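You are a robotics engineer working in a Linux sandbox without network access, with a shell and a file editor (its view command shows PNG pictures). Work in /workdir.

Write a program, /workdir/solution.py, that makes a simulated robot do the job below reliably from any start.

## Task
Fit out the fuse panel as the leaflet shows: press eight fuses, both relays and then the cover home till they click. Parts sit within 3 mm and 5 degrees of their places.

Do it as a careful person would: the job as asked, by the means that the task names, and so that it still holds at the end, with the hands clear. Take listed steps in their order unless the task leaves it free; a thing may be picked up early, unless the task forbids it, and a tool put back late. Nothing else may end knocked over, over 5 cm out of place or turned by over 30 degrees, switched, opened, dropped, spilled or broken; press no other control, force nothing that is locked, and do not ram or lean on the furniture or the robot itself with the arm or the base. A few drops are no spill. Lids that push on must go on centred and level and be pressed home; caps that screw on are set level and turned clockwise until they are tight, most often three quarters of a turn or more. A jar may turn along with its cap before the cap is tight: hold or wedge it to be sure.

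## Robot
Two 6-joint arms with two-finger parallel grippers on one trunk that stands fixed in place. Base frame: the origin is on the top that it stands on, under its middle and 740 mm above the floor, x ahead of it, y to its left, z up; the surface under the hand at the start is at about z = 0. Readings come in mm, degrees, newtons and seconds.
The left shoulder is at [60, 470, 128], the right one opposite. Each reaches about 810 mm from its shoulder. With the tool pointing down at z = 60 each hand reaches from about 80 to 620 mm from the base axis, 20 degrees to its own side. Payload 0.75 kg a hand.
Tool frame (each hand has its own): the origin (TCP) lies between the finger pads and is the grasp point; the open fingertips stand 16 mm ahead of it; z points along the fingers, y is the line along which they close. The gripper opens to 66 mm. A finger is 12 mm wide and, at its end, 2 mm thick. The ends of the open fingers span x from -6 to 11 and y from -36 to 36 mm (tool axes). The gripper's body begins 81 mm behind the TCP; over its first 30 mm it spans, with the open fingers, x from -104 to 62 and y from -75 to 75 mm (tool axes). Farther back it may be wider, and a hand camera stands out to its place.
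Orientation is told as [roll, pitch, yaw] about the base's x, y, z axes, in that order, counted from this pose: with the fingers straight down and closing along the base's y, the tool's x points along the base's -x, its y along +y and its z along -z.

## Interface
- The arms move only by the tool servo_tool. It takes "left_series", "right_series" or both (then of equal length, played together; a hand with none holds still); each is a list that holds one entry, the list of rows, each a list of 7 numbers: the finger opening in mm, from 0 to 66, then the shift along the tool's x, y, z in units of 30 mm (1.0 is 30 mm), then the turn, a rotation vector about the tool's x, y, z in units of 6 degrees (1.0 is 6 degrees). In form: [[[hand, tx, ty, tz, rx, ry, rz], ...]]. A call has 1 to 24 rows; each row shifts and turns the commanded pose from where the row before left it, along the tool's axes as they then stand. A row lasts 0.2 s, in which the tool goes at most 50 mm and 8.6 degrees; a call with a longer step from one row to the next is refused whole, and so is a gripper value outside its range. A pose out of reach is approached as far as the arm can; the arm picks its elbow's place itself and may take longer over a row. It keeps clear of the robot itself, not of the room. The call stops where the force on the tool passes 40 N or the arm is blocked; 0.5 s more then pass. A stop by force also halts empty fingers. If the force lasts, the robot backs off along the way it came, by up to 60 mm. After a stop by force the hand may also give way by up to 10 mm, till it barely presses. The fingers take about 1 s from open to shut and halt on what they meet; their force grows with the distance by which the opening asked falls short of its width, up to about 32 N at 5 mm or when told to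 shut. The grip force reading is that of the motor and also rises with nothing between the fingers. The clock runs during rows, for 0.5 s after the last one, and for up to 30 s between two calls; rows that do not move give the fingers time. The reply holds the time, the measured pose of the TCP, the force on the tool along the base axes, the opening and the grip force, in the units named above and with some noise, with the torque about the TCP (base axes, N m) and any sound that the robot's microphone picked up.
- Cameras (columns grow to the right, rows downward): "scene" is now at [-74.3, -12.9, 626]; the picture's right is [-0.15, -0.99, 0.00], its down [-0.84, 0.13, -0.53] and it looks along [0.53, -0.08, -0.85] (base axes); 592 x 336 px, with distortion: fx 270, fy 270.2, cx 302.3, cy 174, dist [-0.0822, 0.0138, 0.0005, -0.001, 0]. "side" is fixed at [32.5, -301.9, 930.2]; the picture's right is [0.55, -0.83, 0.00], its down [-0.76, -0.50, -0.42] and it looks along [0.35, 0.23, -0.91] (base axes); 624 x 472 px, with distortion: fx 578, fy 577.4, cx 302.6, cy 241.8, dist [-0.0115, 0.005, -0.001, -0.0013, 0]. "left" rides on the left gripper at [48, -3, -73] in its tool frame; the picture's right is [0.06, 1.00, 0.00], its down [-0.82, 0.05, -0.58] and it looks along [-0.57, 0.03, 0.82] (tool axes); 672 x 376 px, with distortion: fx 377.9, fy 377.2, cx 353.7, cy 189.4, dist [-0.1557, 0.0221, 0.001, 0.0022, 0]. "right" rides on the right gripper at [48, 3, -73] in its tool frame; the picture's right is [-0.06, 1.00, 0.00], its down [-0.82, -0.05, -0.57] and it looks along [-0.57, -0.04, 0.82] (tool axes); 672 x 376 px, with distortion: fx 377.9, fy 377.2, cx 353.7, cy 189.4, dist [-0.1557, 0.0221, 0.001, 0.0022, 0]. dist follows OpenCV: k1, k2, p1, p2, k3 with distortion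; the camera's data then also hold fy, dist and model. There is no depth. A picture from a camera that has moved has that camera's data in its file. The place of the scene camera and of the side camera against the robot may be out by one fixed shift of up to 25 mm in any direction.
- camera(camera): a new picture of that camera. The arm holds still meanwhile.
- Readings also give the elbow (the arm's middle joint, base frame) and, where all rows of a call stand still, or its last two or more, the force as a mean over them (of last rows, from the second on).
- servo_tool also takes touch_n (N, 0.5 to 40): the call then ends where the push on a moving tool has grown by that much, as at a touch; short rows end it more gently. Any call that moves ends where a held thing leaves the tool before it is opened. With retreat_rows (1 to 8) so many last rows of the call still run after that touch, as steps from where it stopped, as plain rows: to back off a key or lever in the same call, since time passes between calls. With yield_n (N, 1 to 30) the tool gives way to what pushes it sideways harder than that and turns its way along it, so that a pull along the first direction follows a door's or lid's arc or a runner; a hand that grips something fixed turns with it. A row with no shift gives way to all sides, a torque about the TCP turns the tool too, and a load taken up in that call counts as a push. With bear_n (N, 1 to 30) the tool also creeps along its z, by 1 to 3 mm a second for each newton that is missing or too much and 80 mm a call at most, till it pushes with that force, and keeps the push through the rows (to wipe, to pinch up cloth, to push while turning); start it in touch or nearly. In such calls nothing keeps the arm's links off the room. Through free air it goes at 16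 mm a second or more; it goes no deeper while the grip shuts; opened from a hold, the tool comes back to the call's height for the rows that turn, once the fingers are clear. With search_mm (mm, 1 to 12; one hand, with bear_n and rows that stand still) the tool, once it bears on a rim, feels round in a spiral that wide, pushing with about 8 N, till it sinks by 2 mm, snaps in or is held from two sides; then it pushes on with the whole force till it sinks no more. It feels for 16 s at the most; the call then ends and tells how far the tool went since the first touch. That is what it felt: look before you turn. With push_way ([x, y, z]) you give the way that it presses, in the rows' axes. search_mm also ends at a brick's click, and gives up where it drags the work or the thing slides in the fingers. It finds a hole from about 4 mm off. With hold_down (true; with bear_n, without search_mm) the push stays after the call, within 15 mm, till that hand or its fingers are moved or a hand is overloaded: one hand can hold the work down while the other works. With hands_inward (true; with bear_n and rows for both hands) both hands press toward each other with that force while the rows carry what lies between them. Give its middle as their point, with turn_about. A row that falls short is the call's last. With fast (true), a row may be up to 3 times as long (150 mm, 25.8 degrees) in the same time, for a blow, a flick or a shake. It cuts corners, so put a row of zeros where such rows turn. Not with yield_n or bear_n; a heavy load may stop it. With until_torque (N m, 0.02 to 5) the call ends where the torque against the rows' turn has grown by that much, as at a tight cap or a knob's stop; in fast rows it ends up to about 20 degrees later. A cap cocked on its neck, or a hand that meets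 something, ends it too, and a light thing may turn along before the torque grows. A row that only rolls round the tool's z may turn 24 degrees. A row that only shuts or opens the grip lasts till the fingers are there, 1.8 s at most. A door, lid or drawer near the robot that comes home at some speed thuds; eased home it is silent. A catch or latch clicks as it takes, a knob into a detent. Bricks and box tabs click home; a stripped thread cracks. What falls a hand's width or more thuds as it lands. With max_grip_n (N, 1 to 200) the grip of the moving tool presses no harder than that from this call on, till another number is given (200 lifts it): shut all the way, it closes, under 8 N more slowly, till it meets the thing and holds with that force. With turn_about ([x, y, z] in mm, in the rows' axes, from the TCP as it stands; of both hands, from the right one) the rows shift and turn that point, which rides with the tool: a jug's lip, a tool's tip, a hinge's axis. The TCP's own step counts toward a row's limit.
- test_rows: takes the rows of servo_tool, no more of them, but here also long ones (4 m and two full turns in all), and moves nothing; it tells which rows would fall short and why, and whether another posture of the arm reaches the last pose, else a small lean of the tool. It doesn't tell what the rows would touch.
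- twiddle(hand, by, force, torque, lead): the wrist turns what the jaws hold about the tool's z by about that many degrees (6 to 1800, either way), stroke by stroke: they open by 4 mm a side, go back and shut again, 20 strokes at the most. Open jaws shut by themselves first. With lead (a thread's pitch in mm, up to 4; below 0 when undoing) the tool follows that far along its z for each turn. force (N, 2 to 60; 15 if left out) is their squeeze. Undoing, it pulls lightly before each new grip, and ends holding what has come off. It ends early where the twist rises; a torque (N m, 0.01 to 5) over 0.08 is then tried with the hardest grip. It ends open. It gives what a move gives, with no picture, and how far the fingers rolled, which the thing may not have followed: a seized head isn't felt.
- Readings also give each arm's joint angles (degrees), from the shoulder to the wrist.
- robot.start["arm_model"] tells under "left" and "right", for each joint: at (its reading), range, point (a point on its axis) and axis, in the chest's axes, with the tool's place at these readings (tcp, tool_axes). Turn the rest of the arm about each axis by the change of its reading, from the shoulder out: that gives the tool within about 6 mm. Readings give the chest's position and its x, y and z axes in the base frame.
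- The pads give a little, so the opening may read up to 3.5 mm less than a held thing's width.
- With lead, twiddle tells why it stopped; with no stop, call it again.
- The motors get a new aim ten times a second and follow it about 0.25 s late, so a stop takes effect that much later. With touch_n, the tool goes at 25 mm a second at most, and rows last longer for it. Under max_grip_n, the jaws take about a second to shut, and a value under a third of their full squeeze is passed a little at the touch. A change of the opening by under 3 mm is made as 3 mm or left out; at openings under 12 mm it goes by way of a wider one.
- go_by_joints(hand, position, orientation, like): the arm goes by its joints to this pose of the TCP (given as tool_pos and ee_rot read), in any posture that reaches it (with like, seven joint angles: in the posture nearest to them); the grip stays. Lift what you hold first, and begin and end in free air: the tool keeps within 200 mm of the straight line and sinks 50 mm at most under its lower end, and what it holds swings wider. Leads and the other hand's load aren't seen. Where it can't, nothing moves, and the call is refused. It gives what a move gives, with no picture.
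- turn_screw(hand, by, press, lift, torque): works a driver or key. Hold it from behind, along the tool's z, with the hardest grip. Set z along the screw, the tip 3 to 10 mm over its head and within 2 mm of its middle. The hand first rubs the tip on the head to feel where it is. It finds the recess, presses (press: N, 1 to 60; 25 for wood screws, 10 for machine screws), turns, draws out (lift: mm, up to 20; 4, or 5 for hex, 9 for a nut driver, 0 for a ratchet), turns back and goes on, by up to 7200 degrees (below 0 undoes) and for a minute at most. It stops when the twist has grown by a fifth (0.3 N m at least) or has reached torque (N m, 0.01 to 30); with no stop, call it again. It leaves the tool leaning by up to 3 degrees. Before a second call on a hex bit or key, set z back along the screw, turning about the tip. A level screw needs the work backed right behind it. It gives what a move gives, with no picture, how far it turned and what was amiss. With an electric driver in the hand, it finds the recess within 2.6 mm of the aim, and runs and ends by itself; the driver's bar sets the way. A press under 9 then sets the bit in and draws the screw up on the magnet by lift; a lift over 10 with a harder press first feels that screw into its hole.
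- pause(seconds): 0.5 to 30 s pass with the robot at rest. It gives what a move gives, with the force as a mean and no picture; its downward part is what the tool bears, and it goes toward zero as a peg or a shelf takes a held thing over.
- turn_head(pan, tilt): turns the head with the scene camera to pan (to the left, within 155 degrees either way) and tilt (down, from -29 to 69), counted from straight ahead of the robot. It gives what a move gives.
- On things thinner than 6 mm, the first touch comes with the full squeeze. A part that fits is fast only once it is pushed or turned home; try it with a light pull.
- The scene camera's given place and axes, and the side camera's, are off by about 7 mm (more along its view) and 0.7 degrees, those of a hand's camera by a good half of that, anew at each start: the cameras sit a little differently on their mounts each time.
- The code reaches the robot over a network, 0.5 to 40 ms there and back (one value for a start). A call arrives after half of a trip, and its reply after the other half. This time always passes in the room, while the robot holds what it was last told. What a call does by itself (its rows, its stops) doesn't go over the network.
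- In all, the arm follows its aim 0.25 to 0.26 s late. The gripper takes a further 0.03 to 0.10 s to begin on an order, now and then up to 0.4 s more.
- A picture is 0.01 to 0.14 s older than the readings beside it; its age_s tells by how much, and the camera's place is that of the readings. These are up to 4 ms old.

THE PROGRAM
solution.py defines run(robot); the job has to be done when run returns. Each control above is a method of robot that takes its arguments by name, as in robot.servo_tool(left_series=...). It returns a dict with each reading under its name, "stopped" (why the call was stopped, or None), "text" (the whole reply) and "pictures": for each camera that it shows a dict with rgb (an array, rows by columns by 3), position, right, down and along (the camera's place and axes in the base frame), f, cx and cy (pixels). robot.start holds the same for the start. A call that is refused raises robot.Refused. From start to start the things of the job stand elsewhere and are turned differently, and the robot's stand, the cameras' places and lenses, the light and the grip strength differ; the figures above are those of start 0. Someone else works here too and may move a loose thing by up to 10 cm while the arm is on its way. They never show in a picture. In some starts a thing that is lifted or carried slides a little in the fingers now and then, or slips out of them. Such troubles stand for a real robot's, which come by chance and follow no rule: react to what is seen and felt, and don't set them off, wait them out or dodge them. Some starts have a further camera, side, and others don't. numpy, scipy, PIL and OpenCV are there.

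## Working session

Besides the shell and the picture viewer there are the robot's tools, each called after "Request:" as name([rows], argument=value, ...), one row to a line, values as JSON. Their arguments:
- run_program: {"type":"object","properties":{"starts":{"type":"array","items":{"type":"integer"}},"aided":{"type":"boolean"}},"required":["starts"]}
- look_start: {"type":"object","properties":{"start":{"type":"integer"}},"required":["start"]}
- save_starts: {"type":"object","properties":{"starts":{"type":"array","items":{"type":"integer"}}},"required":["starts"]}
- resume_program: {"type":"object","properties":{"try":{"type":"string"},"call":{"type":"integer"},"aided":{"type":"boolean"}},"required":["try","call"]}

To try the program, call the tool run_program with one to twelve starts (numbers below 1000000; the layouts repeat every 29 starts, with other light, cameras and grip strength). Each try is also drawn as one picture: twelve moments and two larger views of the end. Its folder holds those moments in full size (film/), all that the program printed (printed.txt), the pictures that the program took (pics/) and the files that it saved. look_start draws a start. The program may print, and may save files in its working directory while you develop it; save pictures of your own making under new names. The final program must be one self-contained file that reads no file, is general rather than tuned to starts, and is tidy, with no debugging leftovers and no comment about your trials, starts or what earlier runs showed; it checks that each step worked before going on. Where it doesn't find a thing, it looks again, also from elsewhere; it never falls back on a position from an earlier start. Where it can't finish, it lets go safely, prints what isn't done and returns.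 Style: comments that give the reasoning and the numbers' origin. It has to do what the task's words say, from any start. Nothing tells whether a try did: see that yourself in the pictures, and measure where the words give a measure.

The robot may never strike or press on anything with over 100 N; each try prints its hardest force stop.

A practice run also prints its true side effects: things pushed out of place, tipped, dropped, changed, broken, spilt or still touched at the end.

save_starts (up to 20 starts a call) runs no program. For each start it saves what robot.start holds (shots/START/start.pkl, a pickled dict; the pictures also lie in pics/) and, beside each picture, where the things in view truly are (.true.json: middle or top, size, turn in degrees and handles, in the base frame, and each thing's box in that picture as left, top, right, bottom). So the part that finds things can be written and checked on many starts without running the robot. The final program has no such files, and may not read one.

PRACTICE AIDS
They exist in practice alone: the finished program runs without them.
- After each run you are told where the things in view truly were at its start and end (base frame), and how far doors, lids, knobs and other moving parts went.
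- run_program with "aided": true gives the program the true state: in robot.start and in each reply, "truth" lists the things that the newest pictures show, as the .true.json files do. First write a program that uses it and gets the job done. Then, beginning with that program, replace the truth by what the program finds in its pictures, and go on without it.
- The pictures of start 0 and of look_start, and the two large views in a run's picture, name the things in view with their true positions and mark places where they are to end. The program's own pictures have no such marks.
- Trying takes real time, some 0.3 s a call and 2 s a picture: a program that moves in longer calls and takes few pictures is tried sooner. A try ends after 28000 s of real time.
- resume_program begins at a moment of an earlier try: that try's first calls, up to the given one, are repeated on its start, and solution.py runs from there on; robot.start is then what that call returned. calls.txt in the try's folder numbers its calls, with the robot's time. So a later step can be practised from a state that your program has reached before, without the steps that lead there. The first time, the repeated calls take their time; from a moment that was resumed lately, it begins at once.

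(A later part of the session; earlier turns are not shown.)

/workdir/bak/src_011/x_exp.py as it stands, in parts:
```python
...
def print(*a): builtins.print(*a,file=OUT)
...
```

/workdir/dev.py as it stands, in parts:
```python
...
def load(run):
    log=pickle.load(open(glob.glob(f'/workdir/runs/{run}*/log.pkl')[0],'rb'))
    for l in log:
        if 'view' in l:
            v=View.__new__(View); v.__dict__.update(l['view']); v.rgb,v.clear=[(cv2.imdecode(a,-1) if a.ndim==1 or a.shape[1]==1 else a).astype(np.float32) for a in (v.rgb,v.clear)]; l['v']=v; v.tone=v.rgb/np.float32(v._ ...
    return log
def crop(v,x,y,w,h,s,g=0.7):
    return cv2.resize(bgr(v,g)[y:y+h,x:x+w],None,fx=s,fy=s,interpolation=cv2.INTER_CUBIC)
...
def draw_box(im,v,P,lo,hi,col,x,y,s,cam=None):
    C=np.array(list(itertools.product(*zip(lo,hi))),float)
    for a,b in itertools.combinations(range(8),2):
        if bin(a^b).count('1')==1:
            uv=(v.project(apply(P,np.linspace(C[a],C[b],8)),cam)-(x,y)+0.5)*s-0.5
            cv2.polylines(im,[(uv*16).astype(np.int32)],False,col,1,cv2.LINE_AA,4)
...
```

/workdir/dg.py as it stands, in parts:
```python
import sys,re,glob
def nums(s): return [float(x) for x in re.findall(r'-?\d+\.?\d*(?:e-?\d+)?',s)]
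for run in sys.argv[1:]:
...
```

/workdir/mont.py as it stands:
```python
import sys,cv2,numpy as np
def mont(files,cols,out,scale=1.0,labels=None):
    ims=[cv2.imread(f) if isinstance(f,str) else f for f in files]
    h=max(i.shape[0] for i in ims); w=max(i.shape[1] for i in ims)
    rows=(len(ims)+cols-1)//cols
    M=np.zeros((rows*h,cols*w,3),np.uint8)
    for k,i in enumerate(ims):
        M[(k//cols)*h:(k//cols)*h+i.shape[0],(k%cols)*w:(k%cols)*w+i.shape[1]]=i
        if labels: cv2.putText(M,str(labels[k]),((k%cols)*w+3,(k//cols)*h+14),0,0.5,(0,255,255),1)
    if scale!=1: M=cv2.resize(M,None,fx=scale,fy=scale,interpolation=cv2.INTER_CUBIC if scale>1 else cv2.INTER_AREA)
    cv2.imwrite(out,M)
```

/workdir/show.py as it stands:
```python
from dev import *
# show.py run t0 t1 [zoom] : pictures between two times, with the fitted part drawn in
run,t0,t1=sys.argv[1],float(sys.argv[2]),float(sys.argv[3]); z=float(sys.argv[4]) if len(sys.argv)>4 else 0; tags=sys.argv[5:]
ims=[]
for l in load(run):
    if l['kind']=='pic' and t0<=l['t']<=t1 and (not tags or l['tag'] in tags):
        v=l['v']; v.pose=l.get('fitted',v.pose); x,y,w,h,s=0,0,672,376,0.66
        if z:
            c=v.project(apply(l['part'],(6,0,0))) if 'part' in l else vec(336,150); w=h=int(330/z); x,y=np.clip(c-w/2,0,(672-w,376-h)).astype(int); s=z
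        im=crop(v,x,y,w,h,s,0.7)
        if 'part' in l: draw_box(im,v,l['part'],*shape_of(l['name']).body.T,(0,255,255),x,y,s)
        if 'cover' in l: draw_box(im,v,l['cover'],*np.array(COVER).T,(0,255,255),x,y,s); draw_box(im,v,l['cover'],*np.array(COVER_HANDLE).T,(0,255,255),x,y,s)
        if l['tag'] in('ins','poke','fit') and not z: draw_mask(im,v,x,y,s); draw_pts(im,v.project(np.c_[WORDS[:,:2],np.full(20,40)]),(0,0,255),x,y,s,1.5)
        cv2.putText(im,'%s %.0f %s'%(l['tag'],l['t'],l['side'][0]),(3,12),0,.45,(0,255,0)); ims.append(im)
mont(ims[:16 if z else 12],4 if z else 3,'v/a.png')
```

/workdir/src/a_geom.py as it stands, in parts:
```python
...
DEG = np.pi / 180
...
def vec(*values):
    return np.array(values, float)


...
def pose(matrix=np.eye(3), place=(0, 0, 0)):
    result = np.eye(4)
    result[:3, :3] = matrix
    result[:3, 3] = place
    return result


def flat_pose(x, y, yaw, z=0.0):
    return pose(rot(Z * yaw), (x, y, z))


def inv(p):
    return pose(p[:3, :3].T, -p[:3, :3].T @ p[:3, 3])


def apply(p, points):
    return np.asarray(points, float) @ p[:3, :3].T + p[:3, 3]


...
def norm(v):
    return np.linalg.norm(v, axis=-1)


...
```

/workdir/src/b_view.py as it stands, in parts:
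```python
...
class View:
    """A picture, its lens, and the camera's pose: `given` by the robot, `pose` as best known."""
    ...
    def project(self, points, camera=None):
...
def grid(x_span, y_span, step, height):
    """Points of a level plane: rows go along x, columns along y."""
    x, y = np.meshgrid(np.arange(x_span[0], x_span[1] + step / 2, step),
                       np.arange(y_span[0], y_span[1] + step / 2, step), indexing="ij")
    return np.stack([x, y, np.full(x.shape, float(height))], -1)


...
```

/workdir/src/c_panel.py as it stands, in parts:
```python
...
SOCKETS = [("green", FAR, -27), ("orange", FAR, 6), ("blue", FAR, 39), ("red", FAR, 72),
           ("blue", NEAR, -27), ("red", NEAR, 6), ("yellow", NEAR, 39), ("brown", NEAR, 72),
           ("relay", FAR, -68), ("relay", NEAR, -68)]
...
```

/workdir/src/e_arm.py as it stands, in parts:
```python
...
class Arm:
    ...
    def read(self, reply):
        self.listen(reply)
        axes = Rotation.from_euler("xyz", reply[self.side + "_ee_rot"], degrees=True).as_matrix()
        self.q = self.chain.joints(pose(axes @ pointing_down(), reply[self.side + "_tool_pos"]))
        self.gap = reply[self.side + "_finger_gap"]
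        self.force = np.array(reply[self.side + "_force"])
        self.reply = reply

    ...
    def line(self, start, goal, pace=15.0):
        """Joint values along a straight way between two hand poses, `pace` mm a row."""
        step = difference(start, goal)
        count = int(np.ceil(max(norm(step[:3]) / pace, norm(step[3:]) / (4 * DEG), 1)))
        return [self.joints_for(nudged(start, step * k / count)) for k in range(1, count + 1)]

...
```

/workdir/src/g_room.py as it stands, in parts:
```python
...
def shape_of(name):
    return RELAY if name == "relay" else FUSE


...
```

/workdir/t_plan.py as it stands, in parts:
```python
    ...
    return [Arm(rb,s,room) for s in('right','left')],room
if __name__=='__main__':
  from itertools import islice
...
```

View /workdir/v/b.png

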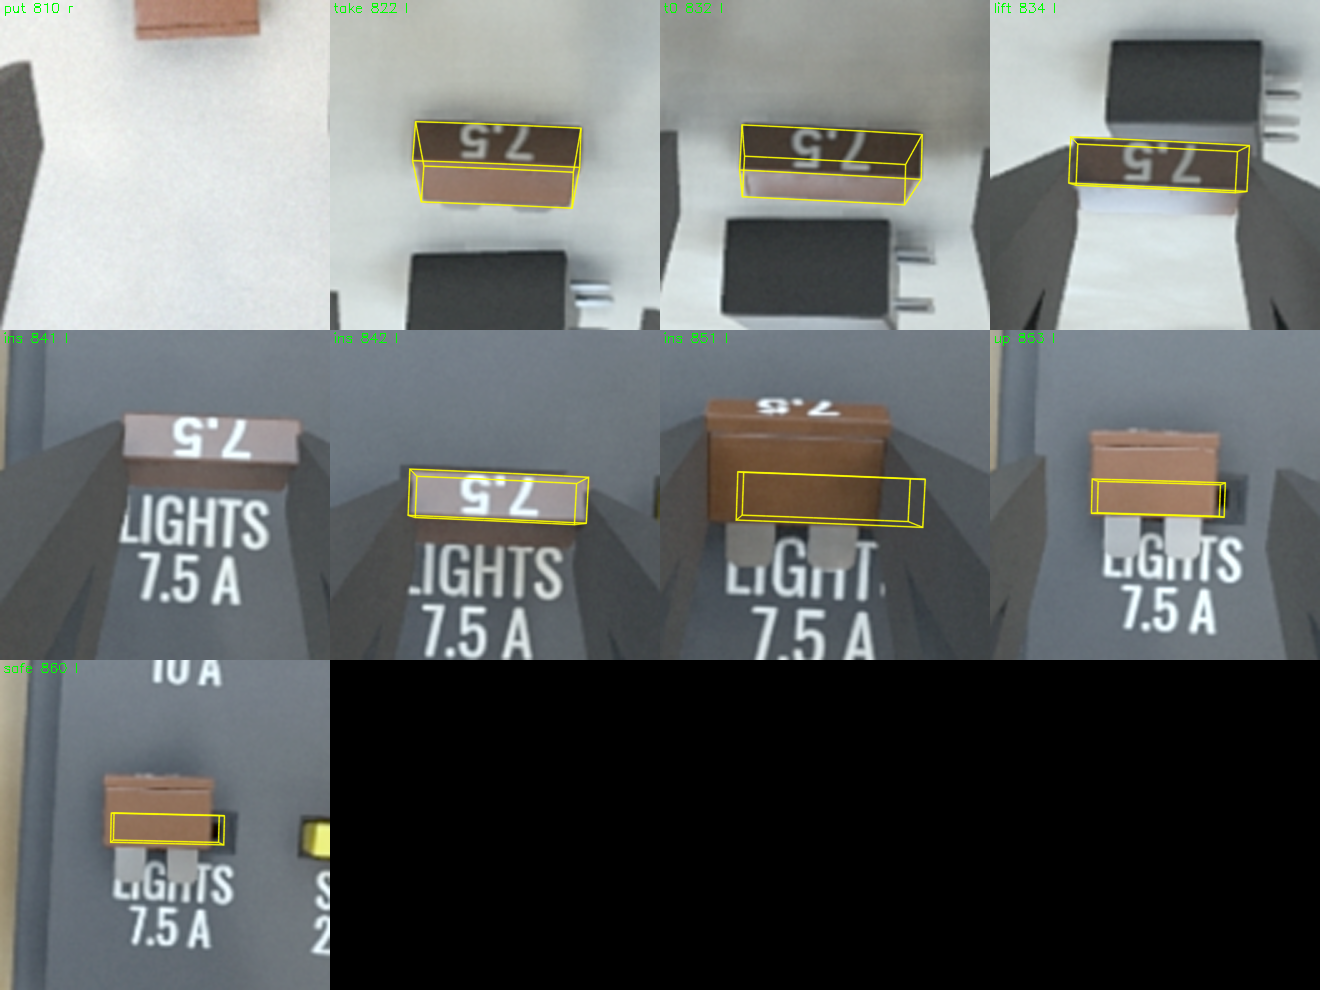

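View /workdir/v/a.png

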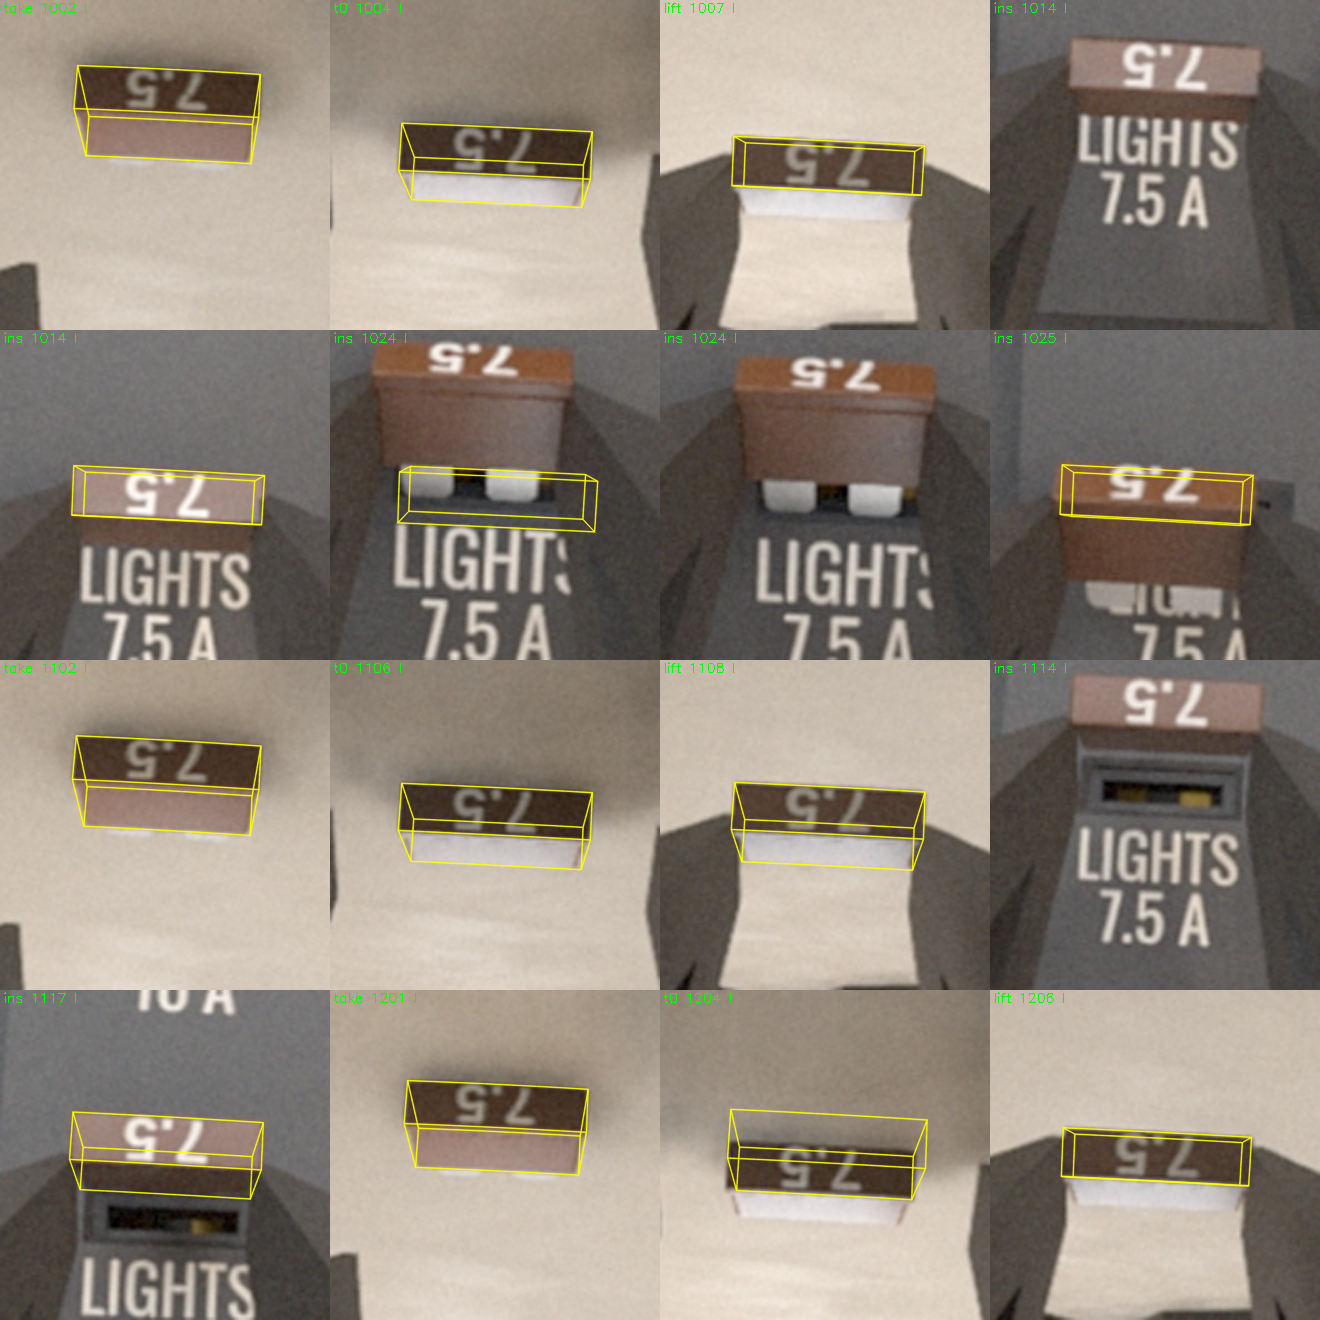

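```bash
cd /workdir && cat > t.py <<'E'
from dev import *
ims=[]
for r,ts in (('018_start22',(422,908,1144,1231)),('018_start21',(1007,1091)),('018_start16',(430,)),('018_start8',None),('018_start27',None)):
    log=[l for l in load(r) if l['kind']=='pic']
    if ts is None: ts=[float(l.split()[0]) for l in open(f'runs/{r}/out.txt') if 'slid' in l][:1]
    for t in ts:
        k=max(i for i,l in enumerate(log) if l['t']<=t+0.6 and l['tag']=='ins'); j=max(i for i in range(k) if log[i]['tag']=='lift')
        G=inv(log[j]['v'].pose@log[j]['tips'])@log[j]['part']; sh=shape_of(log[j]['name'])
        for l in (log[j],log[k]):
            v=l['v']; P=v.pose@l['tips']@G; c=v.project(apply(P,(3,0,0))); w,h=110,90; x,y=(c-(w/2,h/2)).astype(int); s=2
            im=crop(v,x,y,w,h,s,0.7); draw_box(im,v,P,*sh.body.T,(0,255,255),x,y,s); cv2.putText(im,'%s %.0f'%(r[9:],l['t']),(3,12),0,.45,(0,255,0)); ims.append(im)
mont(ims,6,'v/a.png')
E
python3 t.py; python3 show.py 018_start25 500 530 2.5 lift ins up; cp v/a.png v/b.png; python3 t.py;  awk '$1>=500 && $1<=526' runs/018_start25/out.txt | cut -c1-100
```

```text
504   fix 5 [ 0.64 -0.44  1.07 -0.14  0.11 -0.11]
507   fix 2 [ 0.54  0.32 -0.14 -0.05  0.03 -0.  ]
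507   head 0.98 [-0.16 -0.47]
508   down 9.4 [0.18 0.71] 10.5 [0.8 1.5 2.5]
508   down 7.4 [0.54 0.09] 7.7 [0.5 2.6 3.1]
509   down 5.4 [0.79 1.2 ] 7.7 [0.5 1.2 5.3]
510   down 3.4 [1.   1.54] 7.7 [0.4 3.3 9.2]
511   press 3 [29.07 40.34 52.36] [-1.4  1.2 13.8] 17.9
511   press 6 [29.08 40.46 52.36] [-2.1 -1.1 17.9] 17.9
512   press 9 [29.2  40.74 52.27] [-1.7 -1.2 22.5] 17.9
513   press 12 [29.04 40.73 51.99] [-2.2 -4.1 25.3] 17.9
514   press 15 [23.57 41.1  44.73] [-5.4 -5.4 27.3] 17.9
514   press 18 [23.56 41.08 44.72] [-7.4 -6.  33.8] 17.9
515   fix 2 [ 0.23  0.22 -0.05 -0.47  0.02  0.56]
515   head 0.16 [-1.97 -0.73]
515   MISSED -0.06269930837054716
516   fix 2 [-0.02  0.11 -0.03  0.04 -0.   -0.06]
516   head 0.48 [ 0.51 -0.26]
517   down 9.4 [ 0.37 -1.53] 13.1 [-2.8 -7.3  1. ]
518   press 3 [28.36 37.83 54.02] [-2.7 -5.8  1.7] 17.9
518   press 6 [28.66 37.99 50.41] [0.  1.3 2.8] 17.9
519   press 9 [28.46 37.39 48.21] [-1.7 -5.5  8.2] 17.9
520   press 12 [27.65 37.39 47.39] [-4.5 -6.6 12.6] 17.9
520   press 15 [26.14 37.65 45.16] [-2.5 -1.5 15.1] 17.9
521   press 18 [26.19 37.71 45.19] [-4.2 -2.4 19.7] 17.9
522   press 21 [26.2  37.73 45.19] [-5.  -2.2 25.7] 17.9
523   press 24 [26.21 37.69 45.2 ] [-6.3 -9.6 29.3] 17.9
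524   fix 2 [ 0.19 -0.32  0.17  0.19  0.03 -0.17]
524   head 0.46 [0.04 0.37]
526   fix 4 [ 1.35 -0.6   0.29  0.3   0.16 -0.23]
526   head 0.5 [-0.42  2.81]
526 SETBACK the part stands in its socket but has not clicked
```

View /workdir/v/a.png

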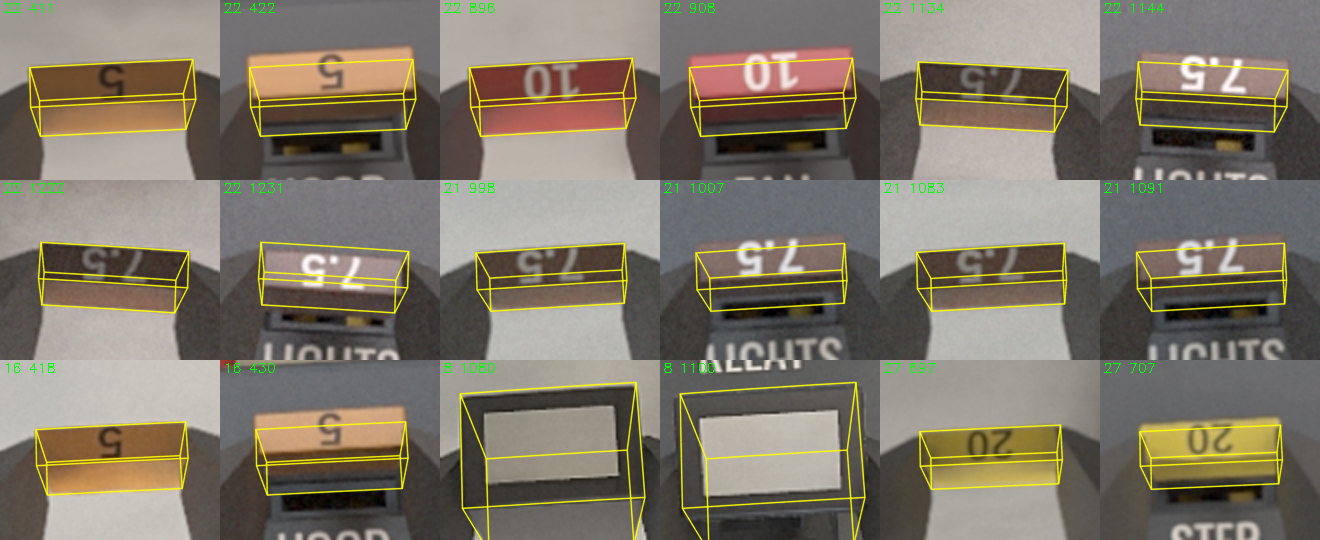

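View /workdir/v/b.png

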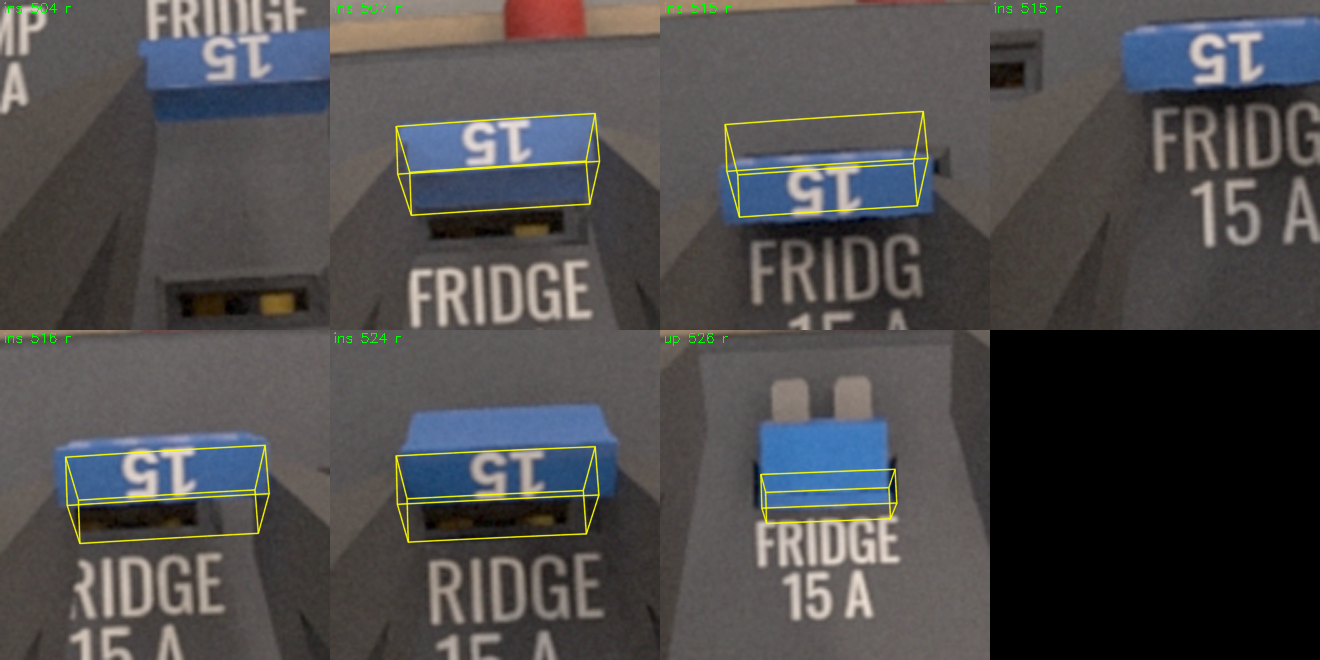

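```bash
cd /workdir && cat > seqs.py <<'E'
import glob,re,sys,numpy as np
def nums(s): return [float(x) for x in re.findall(r'-?\d+\.?\d*(?:e-?\d+)?',s)]
def seqs(pat):
  out=[]
  for d in sorted(glob.glob('runs/'+pat+'*')):
    cur=None; name=None; g=0
    for l in open(d+'/out.txt'):
        t,_,r=l.strip().partition(' '); r=r.strip(); w=r.split(' ')[0]
        if w=='take': name=r.split()[1]; side=r.split()[-2]
        if w=='cover' and r.split()[1] in('left','right'): name='cover'; side=r.split()[1]
        if w=='grip': n=nums(r); g=n[3]-n[0]
        if w=='down':
            n=nums(r)
            if cur is None: cur=dict(run=d[5:],t=t,name=name,side=side,g=g,pts=[],click=False,z=None)
            cur['pts'].append((n[3],n[6],0,n[1],n[2]))
        elif w=='press' and cur:
            n=nums(r); cur.setdefault('zs',[]).append((n[3],n[6],n[0]))
        elif w=='heard' and cur and 'snap' in r: cur['click']=True
        elif cur and w not in('heard',):
            out.append(cur); cur=None
  return out
if __name__=='__main__':
  import matplotlib; matplotlib.use('Agg'); import matplotlib.pyplot as P
  f,ax=P.subplots(1,3,figsize=(15,6))
  for s in seqs(sys.argv[1]):
    k={'relay':1,'cover':2}.get(s['name'],0); p=np.array(s['pts'])[:,:2]
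    if 'zs' in s:
        z=np.array(s['zs'])[:,:2]; off=(49.4-4.3-s['g'],61.3-9.5-s['g'],73.5)[k]; z[:,0]-=off; p=np.vstack([p,z])
    ax[k].plot(p[:,1],p[:,0],'-',c='g' if s['click'] else 'r',lw=.5 if s['click'] else 1.3)
    if s['click']: ax[k].plot(p[-2,1],p[-2,0],'k.',ms=4)
  for a in ax: a.grid(); a.set_ylim(-4,16)
  P.tight_layout(); P.savefig('v/a.png',dpi=85)
E
python3 seqs.py 018
```

```text
Traceback (most recent call last):
  File "/workdir/seqs.py", line 23, in <module>
    import matplotlib; matplotlib.use('Agg'); import matplotlib.pyplot as P
    ^^^^^^^^^^^^^^^^^
ModuleNotFoundError: No module named 'matplotlib'
```

View /workdir/v/a.png

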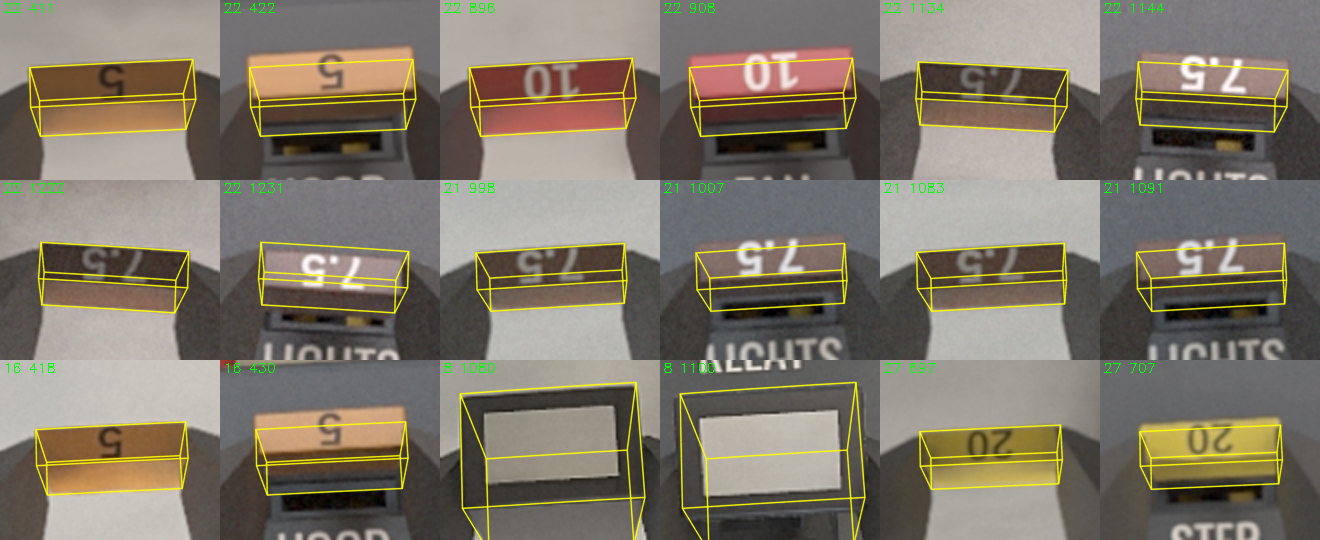

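```bash
cd /workdir && python3 - <<'E'
s=open('seqs.py').read(); i=s.index("if __name__")
s=s[:i]+'''if __name__=='__main__':
  import cv2
  im=np.full((520,1260,3),255,np.uint8)
  def px(k,p): return np.c_[k*420+20+(p[:,1]+2)*9.5,500-(p[:,0]+4)*24]
  for k in range(3):
    for h in range(-4,17,2): y=int(500-(h+4)*24); cv2.line(im,(k*420+20,y),(k*420+410,y),(220,220,220)); cv2.putText(im,str(h),(k*420,y),0,.35,(0,0,0))
    for F in range(0,41,5): x=int(k*420+20+(F+2)*9.5); cv2.line(im,(x,20),(x,500),(220,220,220)); cv2.putText(im,str(F),(x,515),0,.35,(0,0,0))
  for s in seqs(sys.argv[1]):
    k={'relay':1,'cover':2}.get(s['name'],0); p=np.array(s['pts'])[:,:2]
    if 'zs' in s:
        z=np.array(s['zs'])[:,:2]; off=(49.4-4.3-s['g'],61.3-9.5-s['g'],73.5)[k]; z[:,0]-=off; p=np.vstack([p,z])
    q=px(k,p); cv2.polylines(im,[(q*16).astype(np.int32)],False,(0,160,0) if s['click'] else (0,0,255),1,cv2.LINE_AA,4)
    if s['click']: cv2.circle(im,tuple(q[-2].astype(int).tolist()),2,(0,0,0),-1)
  cv2.imwrite('v/a.png',im)
'''
open('seqs.py','w').write(s)
E
python3 seqs.py 018
```

```text
(no output)
```

View /workdir/v/a.png

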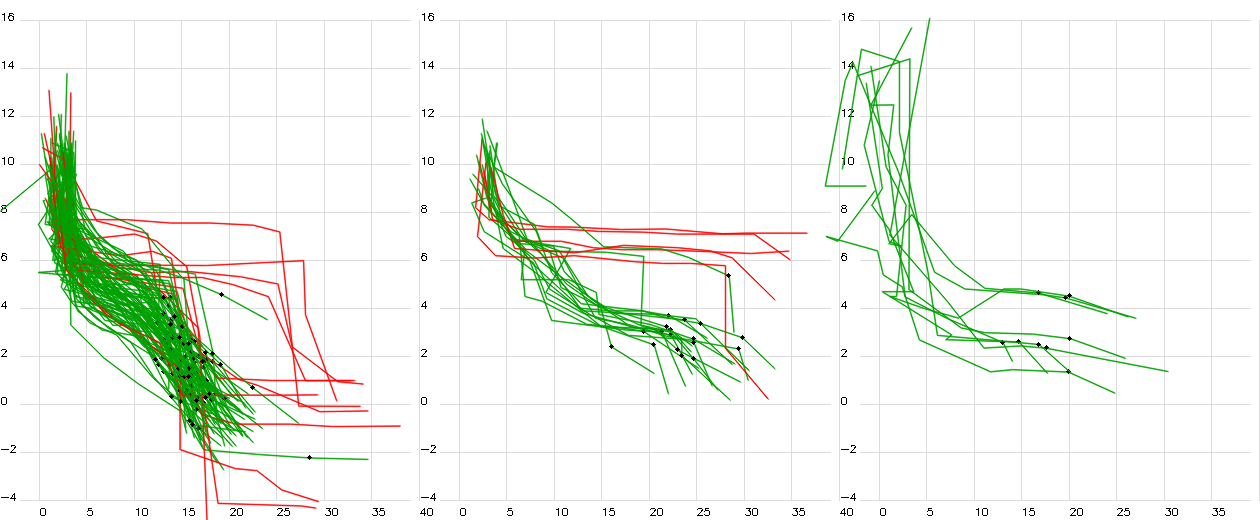

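```bash
cd /workdir && cat > t.py <<'E'
from dev import *
from seqs import seqs
S=seqs('018'); ims=[]; cache={}
for s in S:
    if s['click'] or s['name']=='brown': continue
    r='018_'+s['run'].split('_')[1]
    if r not in cache: cache={r:[l for l in load(r) if l['kind']=='pic']}
    log=cache[r]; t=float(s['t'])
    k=max(i for i,l in enumerate(log) if l['t']<=t and l['tag']=='ins')
    print(r,t,s['name'],s['side'],' '.join('%.1f/%.0f[%.1f,%.1f]'%(p[0],p[1],p[3],p[4]) for p in s['pts']))
    l=log[k]; v=l['v']; v.pose=l['fitted']; P=l['part']; sh=shape_of(l['name'])
    j=np.argmin([norm(P[:2,3]-(x,y)) for _,x,y in SOCKETS]); sx,sy=SOCKETS[j][1:]
    c=v.project(apply(P,(10,0,0))); w,h=110,110; x,y=(c-(w/2,h/2)).astype(int); z=3
    im=crop(v,x,y,w,h,z,0.6); draw_box(im,v,P,*sh.body.T,(0,255,255),x,y,z)
    draw_box(im,v,flat_pose(sx,sy,0,37.3),(-1.5,-7.5,0),(1.5,7.5,0),(0,255,0),x,y,z)
    cv2.putText(im,'%s %.0f'%(r[9:],l['t']),(3,12),0,.45,(0,255,0)); ims.append(im)
mont(ims[:12],4,'v/a.png')
E
python3 t.py
```

```text
018_start14 430.0 orange right 11.6/2[-0.7,-1.0] 7.3/1[0.1,-2.0] 6.3/3[0.3,1.2] 5.7/8[1.0,2.9] 5.6/10[1.0,2.8]
018_start14 1148.0 relay right 11.1/2[-0.6,-0.9] 8.2/2[0.2,0.0] 7.7/3[0.4,2.2] 7.4/9[0.6,2.3]
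018_start16 341.0 green right 10.4/3[-0.1,-0.5] 7.3/3[0.4,0.4] 6.6/5[0.5,0.6] 5.5/8[0.4,0.7] 4.9/11[1.5,0.8]
018_start21 352.0 green right 13.0/3[0.1,-0.4]
018_start22 481.0 orange right 8.4/4[-0.1,-0.4] 7.1/3[0.0,-0.6] 6.6/4[0.1,-0.2] 5.3/7[0.2,1.1] 5.2/9[0.1,1.2]
018_start22 583.0 blue right 10.3/1[-0.4,-0.5] 7.4/2[-0.6,-0.9] 6.6/2[-0.1,1.1] 5.6/4[0.1,1.6] 5.5/7[0.1,1.6]
018_start22 966.0 red right 10.0/0[-0.6,0.2] 8.5/3[0.1,0.5] 6.1/4[-0.0,0.6] 4.7/5[0.6,0.3] 3.7/7[0.6,0.6] 3.0/10[0.4,1.0]
018_start22 1472.0 relay right 10.1/2[0.4,-0.1] 7.7/4[0.0,-0.2] 7.3/6[0.1,-0.1] 7.3/11[0.1,0.2]
018_start22 1484.0 relay right 9.7/3[0.3,-0.5] 8.0/3[0.5,-0.8] 6.8/6[0.9,-0.9] 6.8/11[1.1,-0.5]
018_start25 508.0 blue right 10.5/2[0.2,0.7] 7.7/3[0.5,0.1] 7.7/5[0.8,1.2] 7.7/9[1.0,1.5]
018_start25 517.0 blue right 13.1/1[0.4,-1.5]
018_start8 1091.0 relay right 10.1/3[0.6,0.5] 7.0/2[-0.3,-0.0] 6.2/4[-0.2,0.0] 6.1/8[0.1,0.4] 6.2/12[0.1,0.9]
018_start8 1150.0 relay right 9.9/3[-0.0,-0.1] 7.9/5[0.1,0.1] 6.5/6[0.1,-0.3] 6.4/9[0.3,0.1]
```

View /workdir/v/a.png

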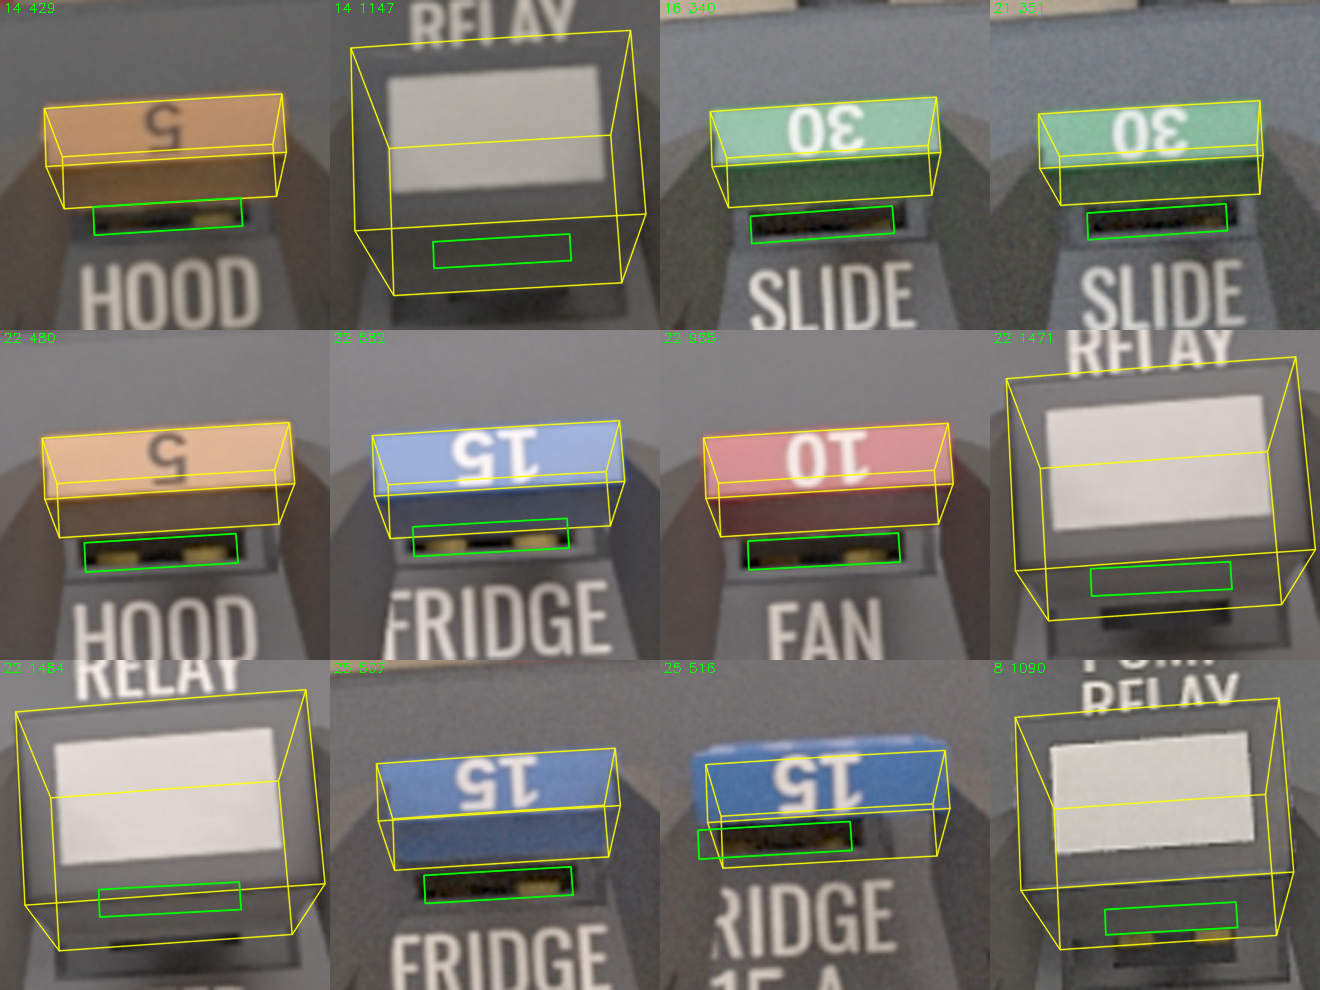

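```bash
cd /workdir && cat > t.py <<'E'
from dev import *
from seqs import seqs
S=seqs('018')
for side,rad in(('right',vec(.58,.81)),('left',vec(.5,-.87))):
  for lo,hi in((9.4,20),(8,9.4),(6.7,8),(5.5,6.7),(0,5.5)):
    P=np.array([p for s in S if s['side']==side and s['name']!='cover' for p in s['pts'] if lo<p[0]<=hi])
    r=P[:,3:5]@rad; t=P[:,3:5]@vec(-rad[1],rad[0])
    print(side,lo,hi,len(P),'rad %.2f+-%.2f tan %.2f+-%.2f  x %.2f+-%.2f y %.2f+-%.2f F %.1f'%(r.mean(),r.std(),t.mean(),t.std(),P[:,3].mean(),P[:,3].std(),P[:,4].mean(),P[:,4].std(),P[:,1].mean()))
log=pickle.load(open('runs/018_start14/log.pkl','rb'))
M=[l for l in log if l['kind']=='mv' and 420<l['t']<433]
for a,b in zip(M,M[1:]): print('%.1f'%b['t'],'daim',((b['aim']-a['aim'])/DEG).round(2),'dq',((b['q']-a['q'])/DEG).round(2),'lag',((b['aim']-b['q'])/DEG)[:3].round(2),b['hand'][:3,3].round(1))
E
python3 t.py
```

```text
right 9.4 20 84 rad -0.02+-0.69 tan -0.04+-0.58  x 0.02+-0.49 y -0.04+-0.76 F 2.5
right 8 9.4 66 rad 0.13+-0.71 tan -0.03+-0.52  x 0.10+-0.47 y 0.09+-0.75 F 2.7
right 6.7 8 105 rad 0.23+-0.76 tan 0.13+-0.56  x 0.02+-0.51 y 0.26+-0.80 F 3.5
right 5.5 6.7 114 rad 0.47+-0.68 tan 0.20+-0.53  x 0.12+-0.43 y 0.50+-0.75 F 5.3
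right 0 5.5 150 rad 0.62+-0.56 tan 0.28+-0.51  x 0.13+-0.46 y 0.67+-0.61 F 7.6
left 9.4 20 4 rad -0.20+-0.18 tan -0.13+-0.37  x -0.21+-0.39 y 0.11+-0.13 F 1.4
left 8 9.4 3 rad 0.05+-0.92 tan -0.12+-0.44  x -0.08+-0.09 y -0.11+-1.01 F 1.4
left 6.7 8 3 rad 0.71+-0.29 tan -0.29+-0.05  x 0.10+-0.11 y -0.76+-0.28 F 3.5
left 5.5 6.7 5 rad 0.24+-0.61 tan 0.26+-0.40  x 0.34+-0.46 y -0.08+-0.57 F 3.5
left 0 5.5 5 rad 0.64+-0.35 tan -0.20+-0.14  x 0.15+-0.17 y -0.65+-0.34 F 4.5
423.7 daim [-0.37  0.58 -0.71 -0.29 -0.37  0.38] dq [-0.24  0.33  0.05 -0.61 -0.43  0.85] lag [-0.21  0.11 -0.9 ] [-1.1  5.1 70.8]
424.4 daim [ 0.44  0.29  0.44 -0.16 -0.08  0.45] dq [ 0.04  0.32 -0.01  0.11 -0.08 -0.12] lag [ 0.2   0.08 -0.46] [-1.7  5.3 67.8]
425.1 daim [ 0.11  0.12 -0.44 -0.01  0.04  0.11] dq [ 0.39  0.44 -0.09 -0.09  0.18  0.7 ] lag [-0.08 -0.23 -0.8 ] [-4.2  6.6 64.9]
426.5 daim [-4.03  1.73 -2.9   0.01 -2.03 -3.46] dq [-3.84  1.82 -2.69  0.   -1.66 -3.36] lag [-0.27 -0.32 -1.02] [27.8  3.  63.1]
427.2 daim [ 0.33  0.21 -0.04 -0.31 -0.63  0.43] dq [ 0.13  0.27 -0.15 -0.27 -0.51 -0.04] lag [-0.06 -0.38 -0.92] [27.4  6.1 61.9]
427.9 daim [-0.22  0.19  1.   -0.42 -0.56  0.79] dq [-0.1   0.05  0.65 -0.61 -1.44  1.1 ] lag [-0.19 -0.24 -0.57] [27.5  7.9 58.5]
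428.6 daim [-0.11 -1.09  0.45 -0.23 -0.13  0.35] dq [-0.01 -0.02  0.04 -0.15  0.01  0.53] lag [-0.29 -1.31 -0.16] [27.8  7.6 58.7]
429.4 daim [-0.04 -0.19  0.32 -0.04  0.06 -0.02] dq [-0.06  0.    0.35  0.11  0.1  -0.1 ] lag [-0.27 -1.5  -0.19] [27.3  5.1 56.6]
430.2 daim [-0.03  1.44 -0.14 -0.27 -0.27  0.42] dq [ 0.06  0.13  0.1  -0.22  0.08  0.17] lag [-0.35 -0.18 -0.43] [26.9  4.9 55.4]
430.9 daim [-0.02  0.62 -0.6  -0.3  -0.3   0.48] dq [-0.09  0.46  0.16 -0.34 -0.21  0.46] lag [-0.29 -0.02 -1.18] [27.7  3.9 51.1]
431.6 daim [ 0.35  0.45 -0.37 -0.06 -0.03  0.15] dq [ 0.15  0.45 -0.46 -0.28 -0.12  0.42] lag [-0.08 -0.02 -1.09] [27.9  7.  50.1]
432.4 daim [-0.1   0.11  1.06 -0.37 -0.35  0.58] dq [-0.    0.15  0.07 -0.62 -0.53  0.44] lag [-0.17 -0.06 -0.1 ] [28.7  8.8 49.5]
```

```bash
cd /workdir && cat > t.py <<'E'
from dev import *
from seqs import nums
rows={0:[],1:[]}; U={0:[],1:[]}
for d in sorted(glob.glob('runs/018*')):
    L=open(d+'/out.txt').read().splitlines()
    for i,l in enumerate(L):
        t,_,r=l.partition(' '); r=r.strip()
        if r.startswith('take '): name=r.split()[1]
        if r.startswith('refit lift'):
            n=nums(r.split(']')[-2]); rows[name=='relay'].append(n)
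            if name=='relay':
                rest=[x for x in L[i:i+22]]; miss=any('MISSED' in x for x in rest); g=nums(L[i+1])
                hs=[x for x in rest if ' head ' in x]; h=nums(hs[0])[2:] if hs else ''
                print(d[9:],t,np.array(n),'g',np.round([g[4]-g[1],g[6]-g[3]],1),h,'MISS'*miss)
        if r.startswith('RESULT') and 'cover' not in r and 'poked' not in r:
            n=nums(L[i-1]); f=nums(L[i-2])
            if n[1]>.7 and f[1]>=3: U[name=='relay'].append([n[2],n[3],float(r.split()[2])])
for k in(0,1):
    a=np.array(rows[k]); print(np.percentile(a,(5,25,50,75,95),axis=0))
    u=np.array(U[k])
    for x in(30,-17): print('seated',x,(u[:,2]==x).sum(),'dy %.2f+-%.2f dx %.2f+-%.2f'%(-u[u[:,2]==x,0].mean(),u[u[:,2]==x,0].std(),-u[u[:,2]==x,1].mean(),u[u[:,2]==x,1].std()))
E
python3 t.py
```

```text
start10 1000 [-0.05 -0.    0.35  0.    0.34  0.18] g [-0.2 -0.2] [-0.01, 0.01] 
start10 1087 [ 0.01  0.01  0.3  -0.04  0.25  0.01] g [0.2 0.6] [-0.0, -0.02] 
start11 873 [ 0.88 -0.06  0.95 -0.09 -0.13 -0.69] g [-0.1  0.8] [-0.0, 0.04] 
start11 932 [ 0.45 -0.08  1.13 -0.31  0.07  0.09] g [-1.   0.4] [-0.01, -0.02] 
start14 1064 [-0.14 -0.07 -0.25 -0.07 -0.24 -0.12] g [-0.5 -1.4] [-0.02, -0.02] 
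start14 1136 [-0.93 -0.11 -0.01  0.22  0.05 -0.03] g [-1.6 -1.9] [-0.02, -0.04] MISS
start18 939 [-0.27 -0.09  0.25 -0.06  0.1   0.02] g [-0.5 -0.4] [-0.02, 0.0] 
start18 1062 [ 0.02 -0.01  0.44 -0.42 -0.36 -0.42] g [-1.4 -0.3] [-0.02, 0.03] 
start21 1222 [-0.25 -0.01  0.27  0.59  0.07  0.62] g [-1.4 -2.4] [-0.01, -0.08] 
start21 1278 [-0.14  0.05 -0.01  0.28 -0.19  0.42] g [-0.2 -0.3] [-0.03, -0.07] 
start22 1384 [-0.84  0.06 -1.37  0.07  0.06 -0.14] g [-0.4 -3.2] [-0.0, -0.07] 
start22 1459 [-0.41  0.09  0.09 -0.08 -0.17 -0.3 ] g [-2.2 -3. ] [-0.0, -0.31] MISS
start27 891 [ 0.17 -0.04 -0.01 -0.13 -0.07 -0.1 ] g [-0.7 -2. ] [-0.01, -0.04] 
start27 989 [ 0.06 -0.1  -0.27  0.26  0.22 -0.07] g [ 0.1 -0.7] [-0.0, -0.01] 
start28 893 [ 0.28 -0.11  0.32  0.29  0.05 -0.17] g [ 0.2 -0.4] [-0.01, -0.07] 
start28 958 [ 0.57 -0.08  0.27 -0.18  0.26  0.01] g [-0.3 -0.2] [-0.01, -0.01] 
start8 1024 [-0.49  0.02  0.32  0.13 -0.16 -0.18] g [-1.1 -0.6] [-0.13, 0.66] 
start8 1080 [ 1.23 -0.02  1.06  0.37  0.06 -0.25] g [0.2 1. ] [-0.06, -0.48] MISS
start8 1139 [-0.09 -0.02  0.69  0.24 -0.06  0.14] g [-0.5 -0.4] [-0.05, -0.32] MISS
start8 1197 [ 0.28  0.02  1.    0.21  0.37 -0.27] g [-1.3 -0.3] [-0.01, 0.05] 
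[[-0.55 -0.15 -0.62 -0.27 -0.81 -0.62]
 [-0.06 -0.08  0.   -0.06 -0.28 -0.39]
 [ 0.24  0.    0.21  0.1   0.   -0.19]
 [ 0.59  0.01  0.75  0.29  0.28  0.03]
 [ 1.44  0.11  1.57  0.57  0.83  0.29]]
seated 30 41 dy 0.19+-0.40 dx 0.53+-0.22
seated -17 37 dy 0.18+-0.21 dx 0.18+-0.14
[[-0.84 -0.11 -0.32 -0.32 -0.25 -0.43]
 [-0.26 -0.08 -0.01 -0.08 -0.14 -0.2 ]
 [-0.02 -0.02  0.29  0.04  0.06 -0.09]
 [ 0.28  0.01  0.5   0.24  0.13  0.04]
 [ 0.9   0.06  1.06  0.38  0.34  0.43]]
seated 30 7 dy -0.26+-0.68 dx 0.70+-0.18
seated -17 9 dy -1.28+-1.05 dx 0.64+-0.31
```

```bash
cd /workdir && cat > mkins.py <<'E'
from dev import *
# small crops of all held-part pictures, for quick experiments
out=[]
for r in sorted(glob.glob('runs/018*'))+sorted(glob.glob('runs/017*')):
    log=[l for l in load(r.split('/')[1]) if l['kind']=='pic']; G=None; n=0
    for i,l in enumerate(log):
        if l['tag']=='lift' and 'part' in l: G=inv(l['v'].pose@l['tips'])@l['part']; name=l['name']; n=0
        if l['tag'] in('take','t0','lift','pick') and 'part' in l or (l['tag']=='ins' and G is not None and 15<l['gap']<23 and n<2):
            v=l['v']; n+=l['tag']=='ins'; P=v.pose@l['tips']@G if l['tag']=='ins' else l['part']; nm=name if l['tag']=='ins' else l['name']
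            c=v.project(apply(P,(6,0,0))).astype(int); x,y=np.clip(c-90,0,(672-180,376-180))
            w=View.__new__(View); w.__dict__.update(v.__dict__); w.middle=v.middle-(x,y); w.rgb=v.rgb[y:y+180,x:x+180].astype(np.uint8); w.clear=v.clear[y:y+180,x:x+180].astype(np.uint8); del w.tone
            out.append(dict(run=r[5:].replace('_start',':'),t=l['t'],tag=l['tag']+(str(n) if l['tag']=='ins' else ''),name=nm,P=P,view=w.__dict__,hand=v.pose@l['tips']))
pickle.dump(out,open('/tmp/ins.pkl','wb')); print(len(out))
E
python3 mkins.py; cat >> dev.py <<'E'
def crops():
    D=pickle.load(open('/tmp/ins.pkl','rb'))
    for d in D:
        v=View.__new__(View); v.__dict__.update(d['view']); v.rgb=v.rgb.astype(np.float32); v.clear=v.clear.astype(np.float32); v.tone=v.rgb/np.float32(v.grey); d['v']=v
    return D
E
cat > t.py <<'E'
from dev import *
D=crops(); ims=[]
sel=[d for d in D if d['name']=='relay' and d['tag'] in('ins1','ins2')][::2][:12]+[d for d in D if d['name']=='relay' and d['tag'] in('ins2',)][:12]+[d for d in D if d['name']=='brown' and d['tag'] in('ins1','ins2')][::3][:8]
for d in sel:
    v=d['v']; c=v.project(apply(d['P'],(8,0,0))); x,y=np.clip(c-55,0,70).astype(int); im=crop(v,x,y,110,110,1.5,0.55); cv2.putText(im,'%s %.0f'%(d['run'],d['t']),(3,12),0,.4,(0,255,0)); ims.append(im)
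mont(ims,8,'v/a.png')
E
python3 t.py
```

```text
997
```

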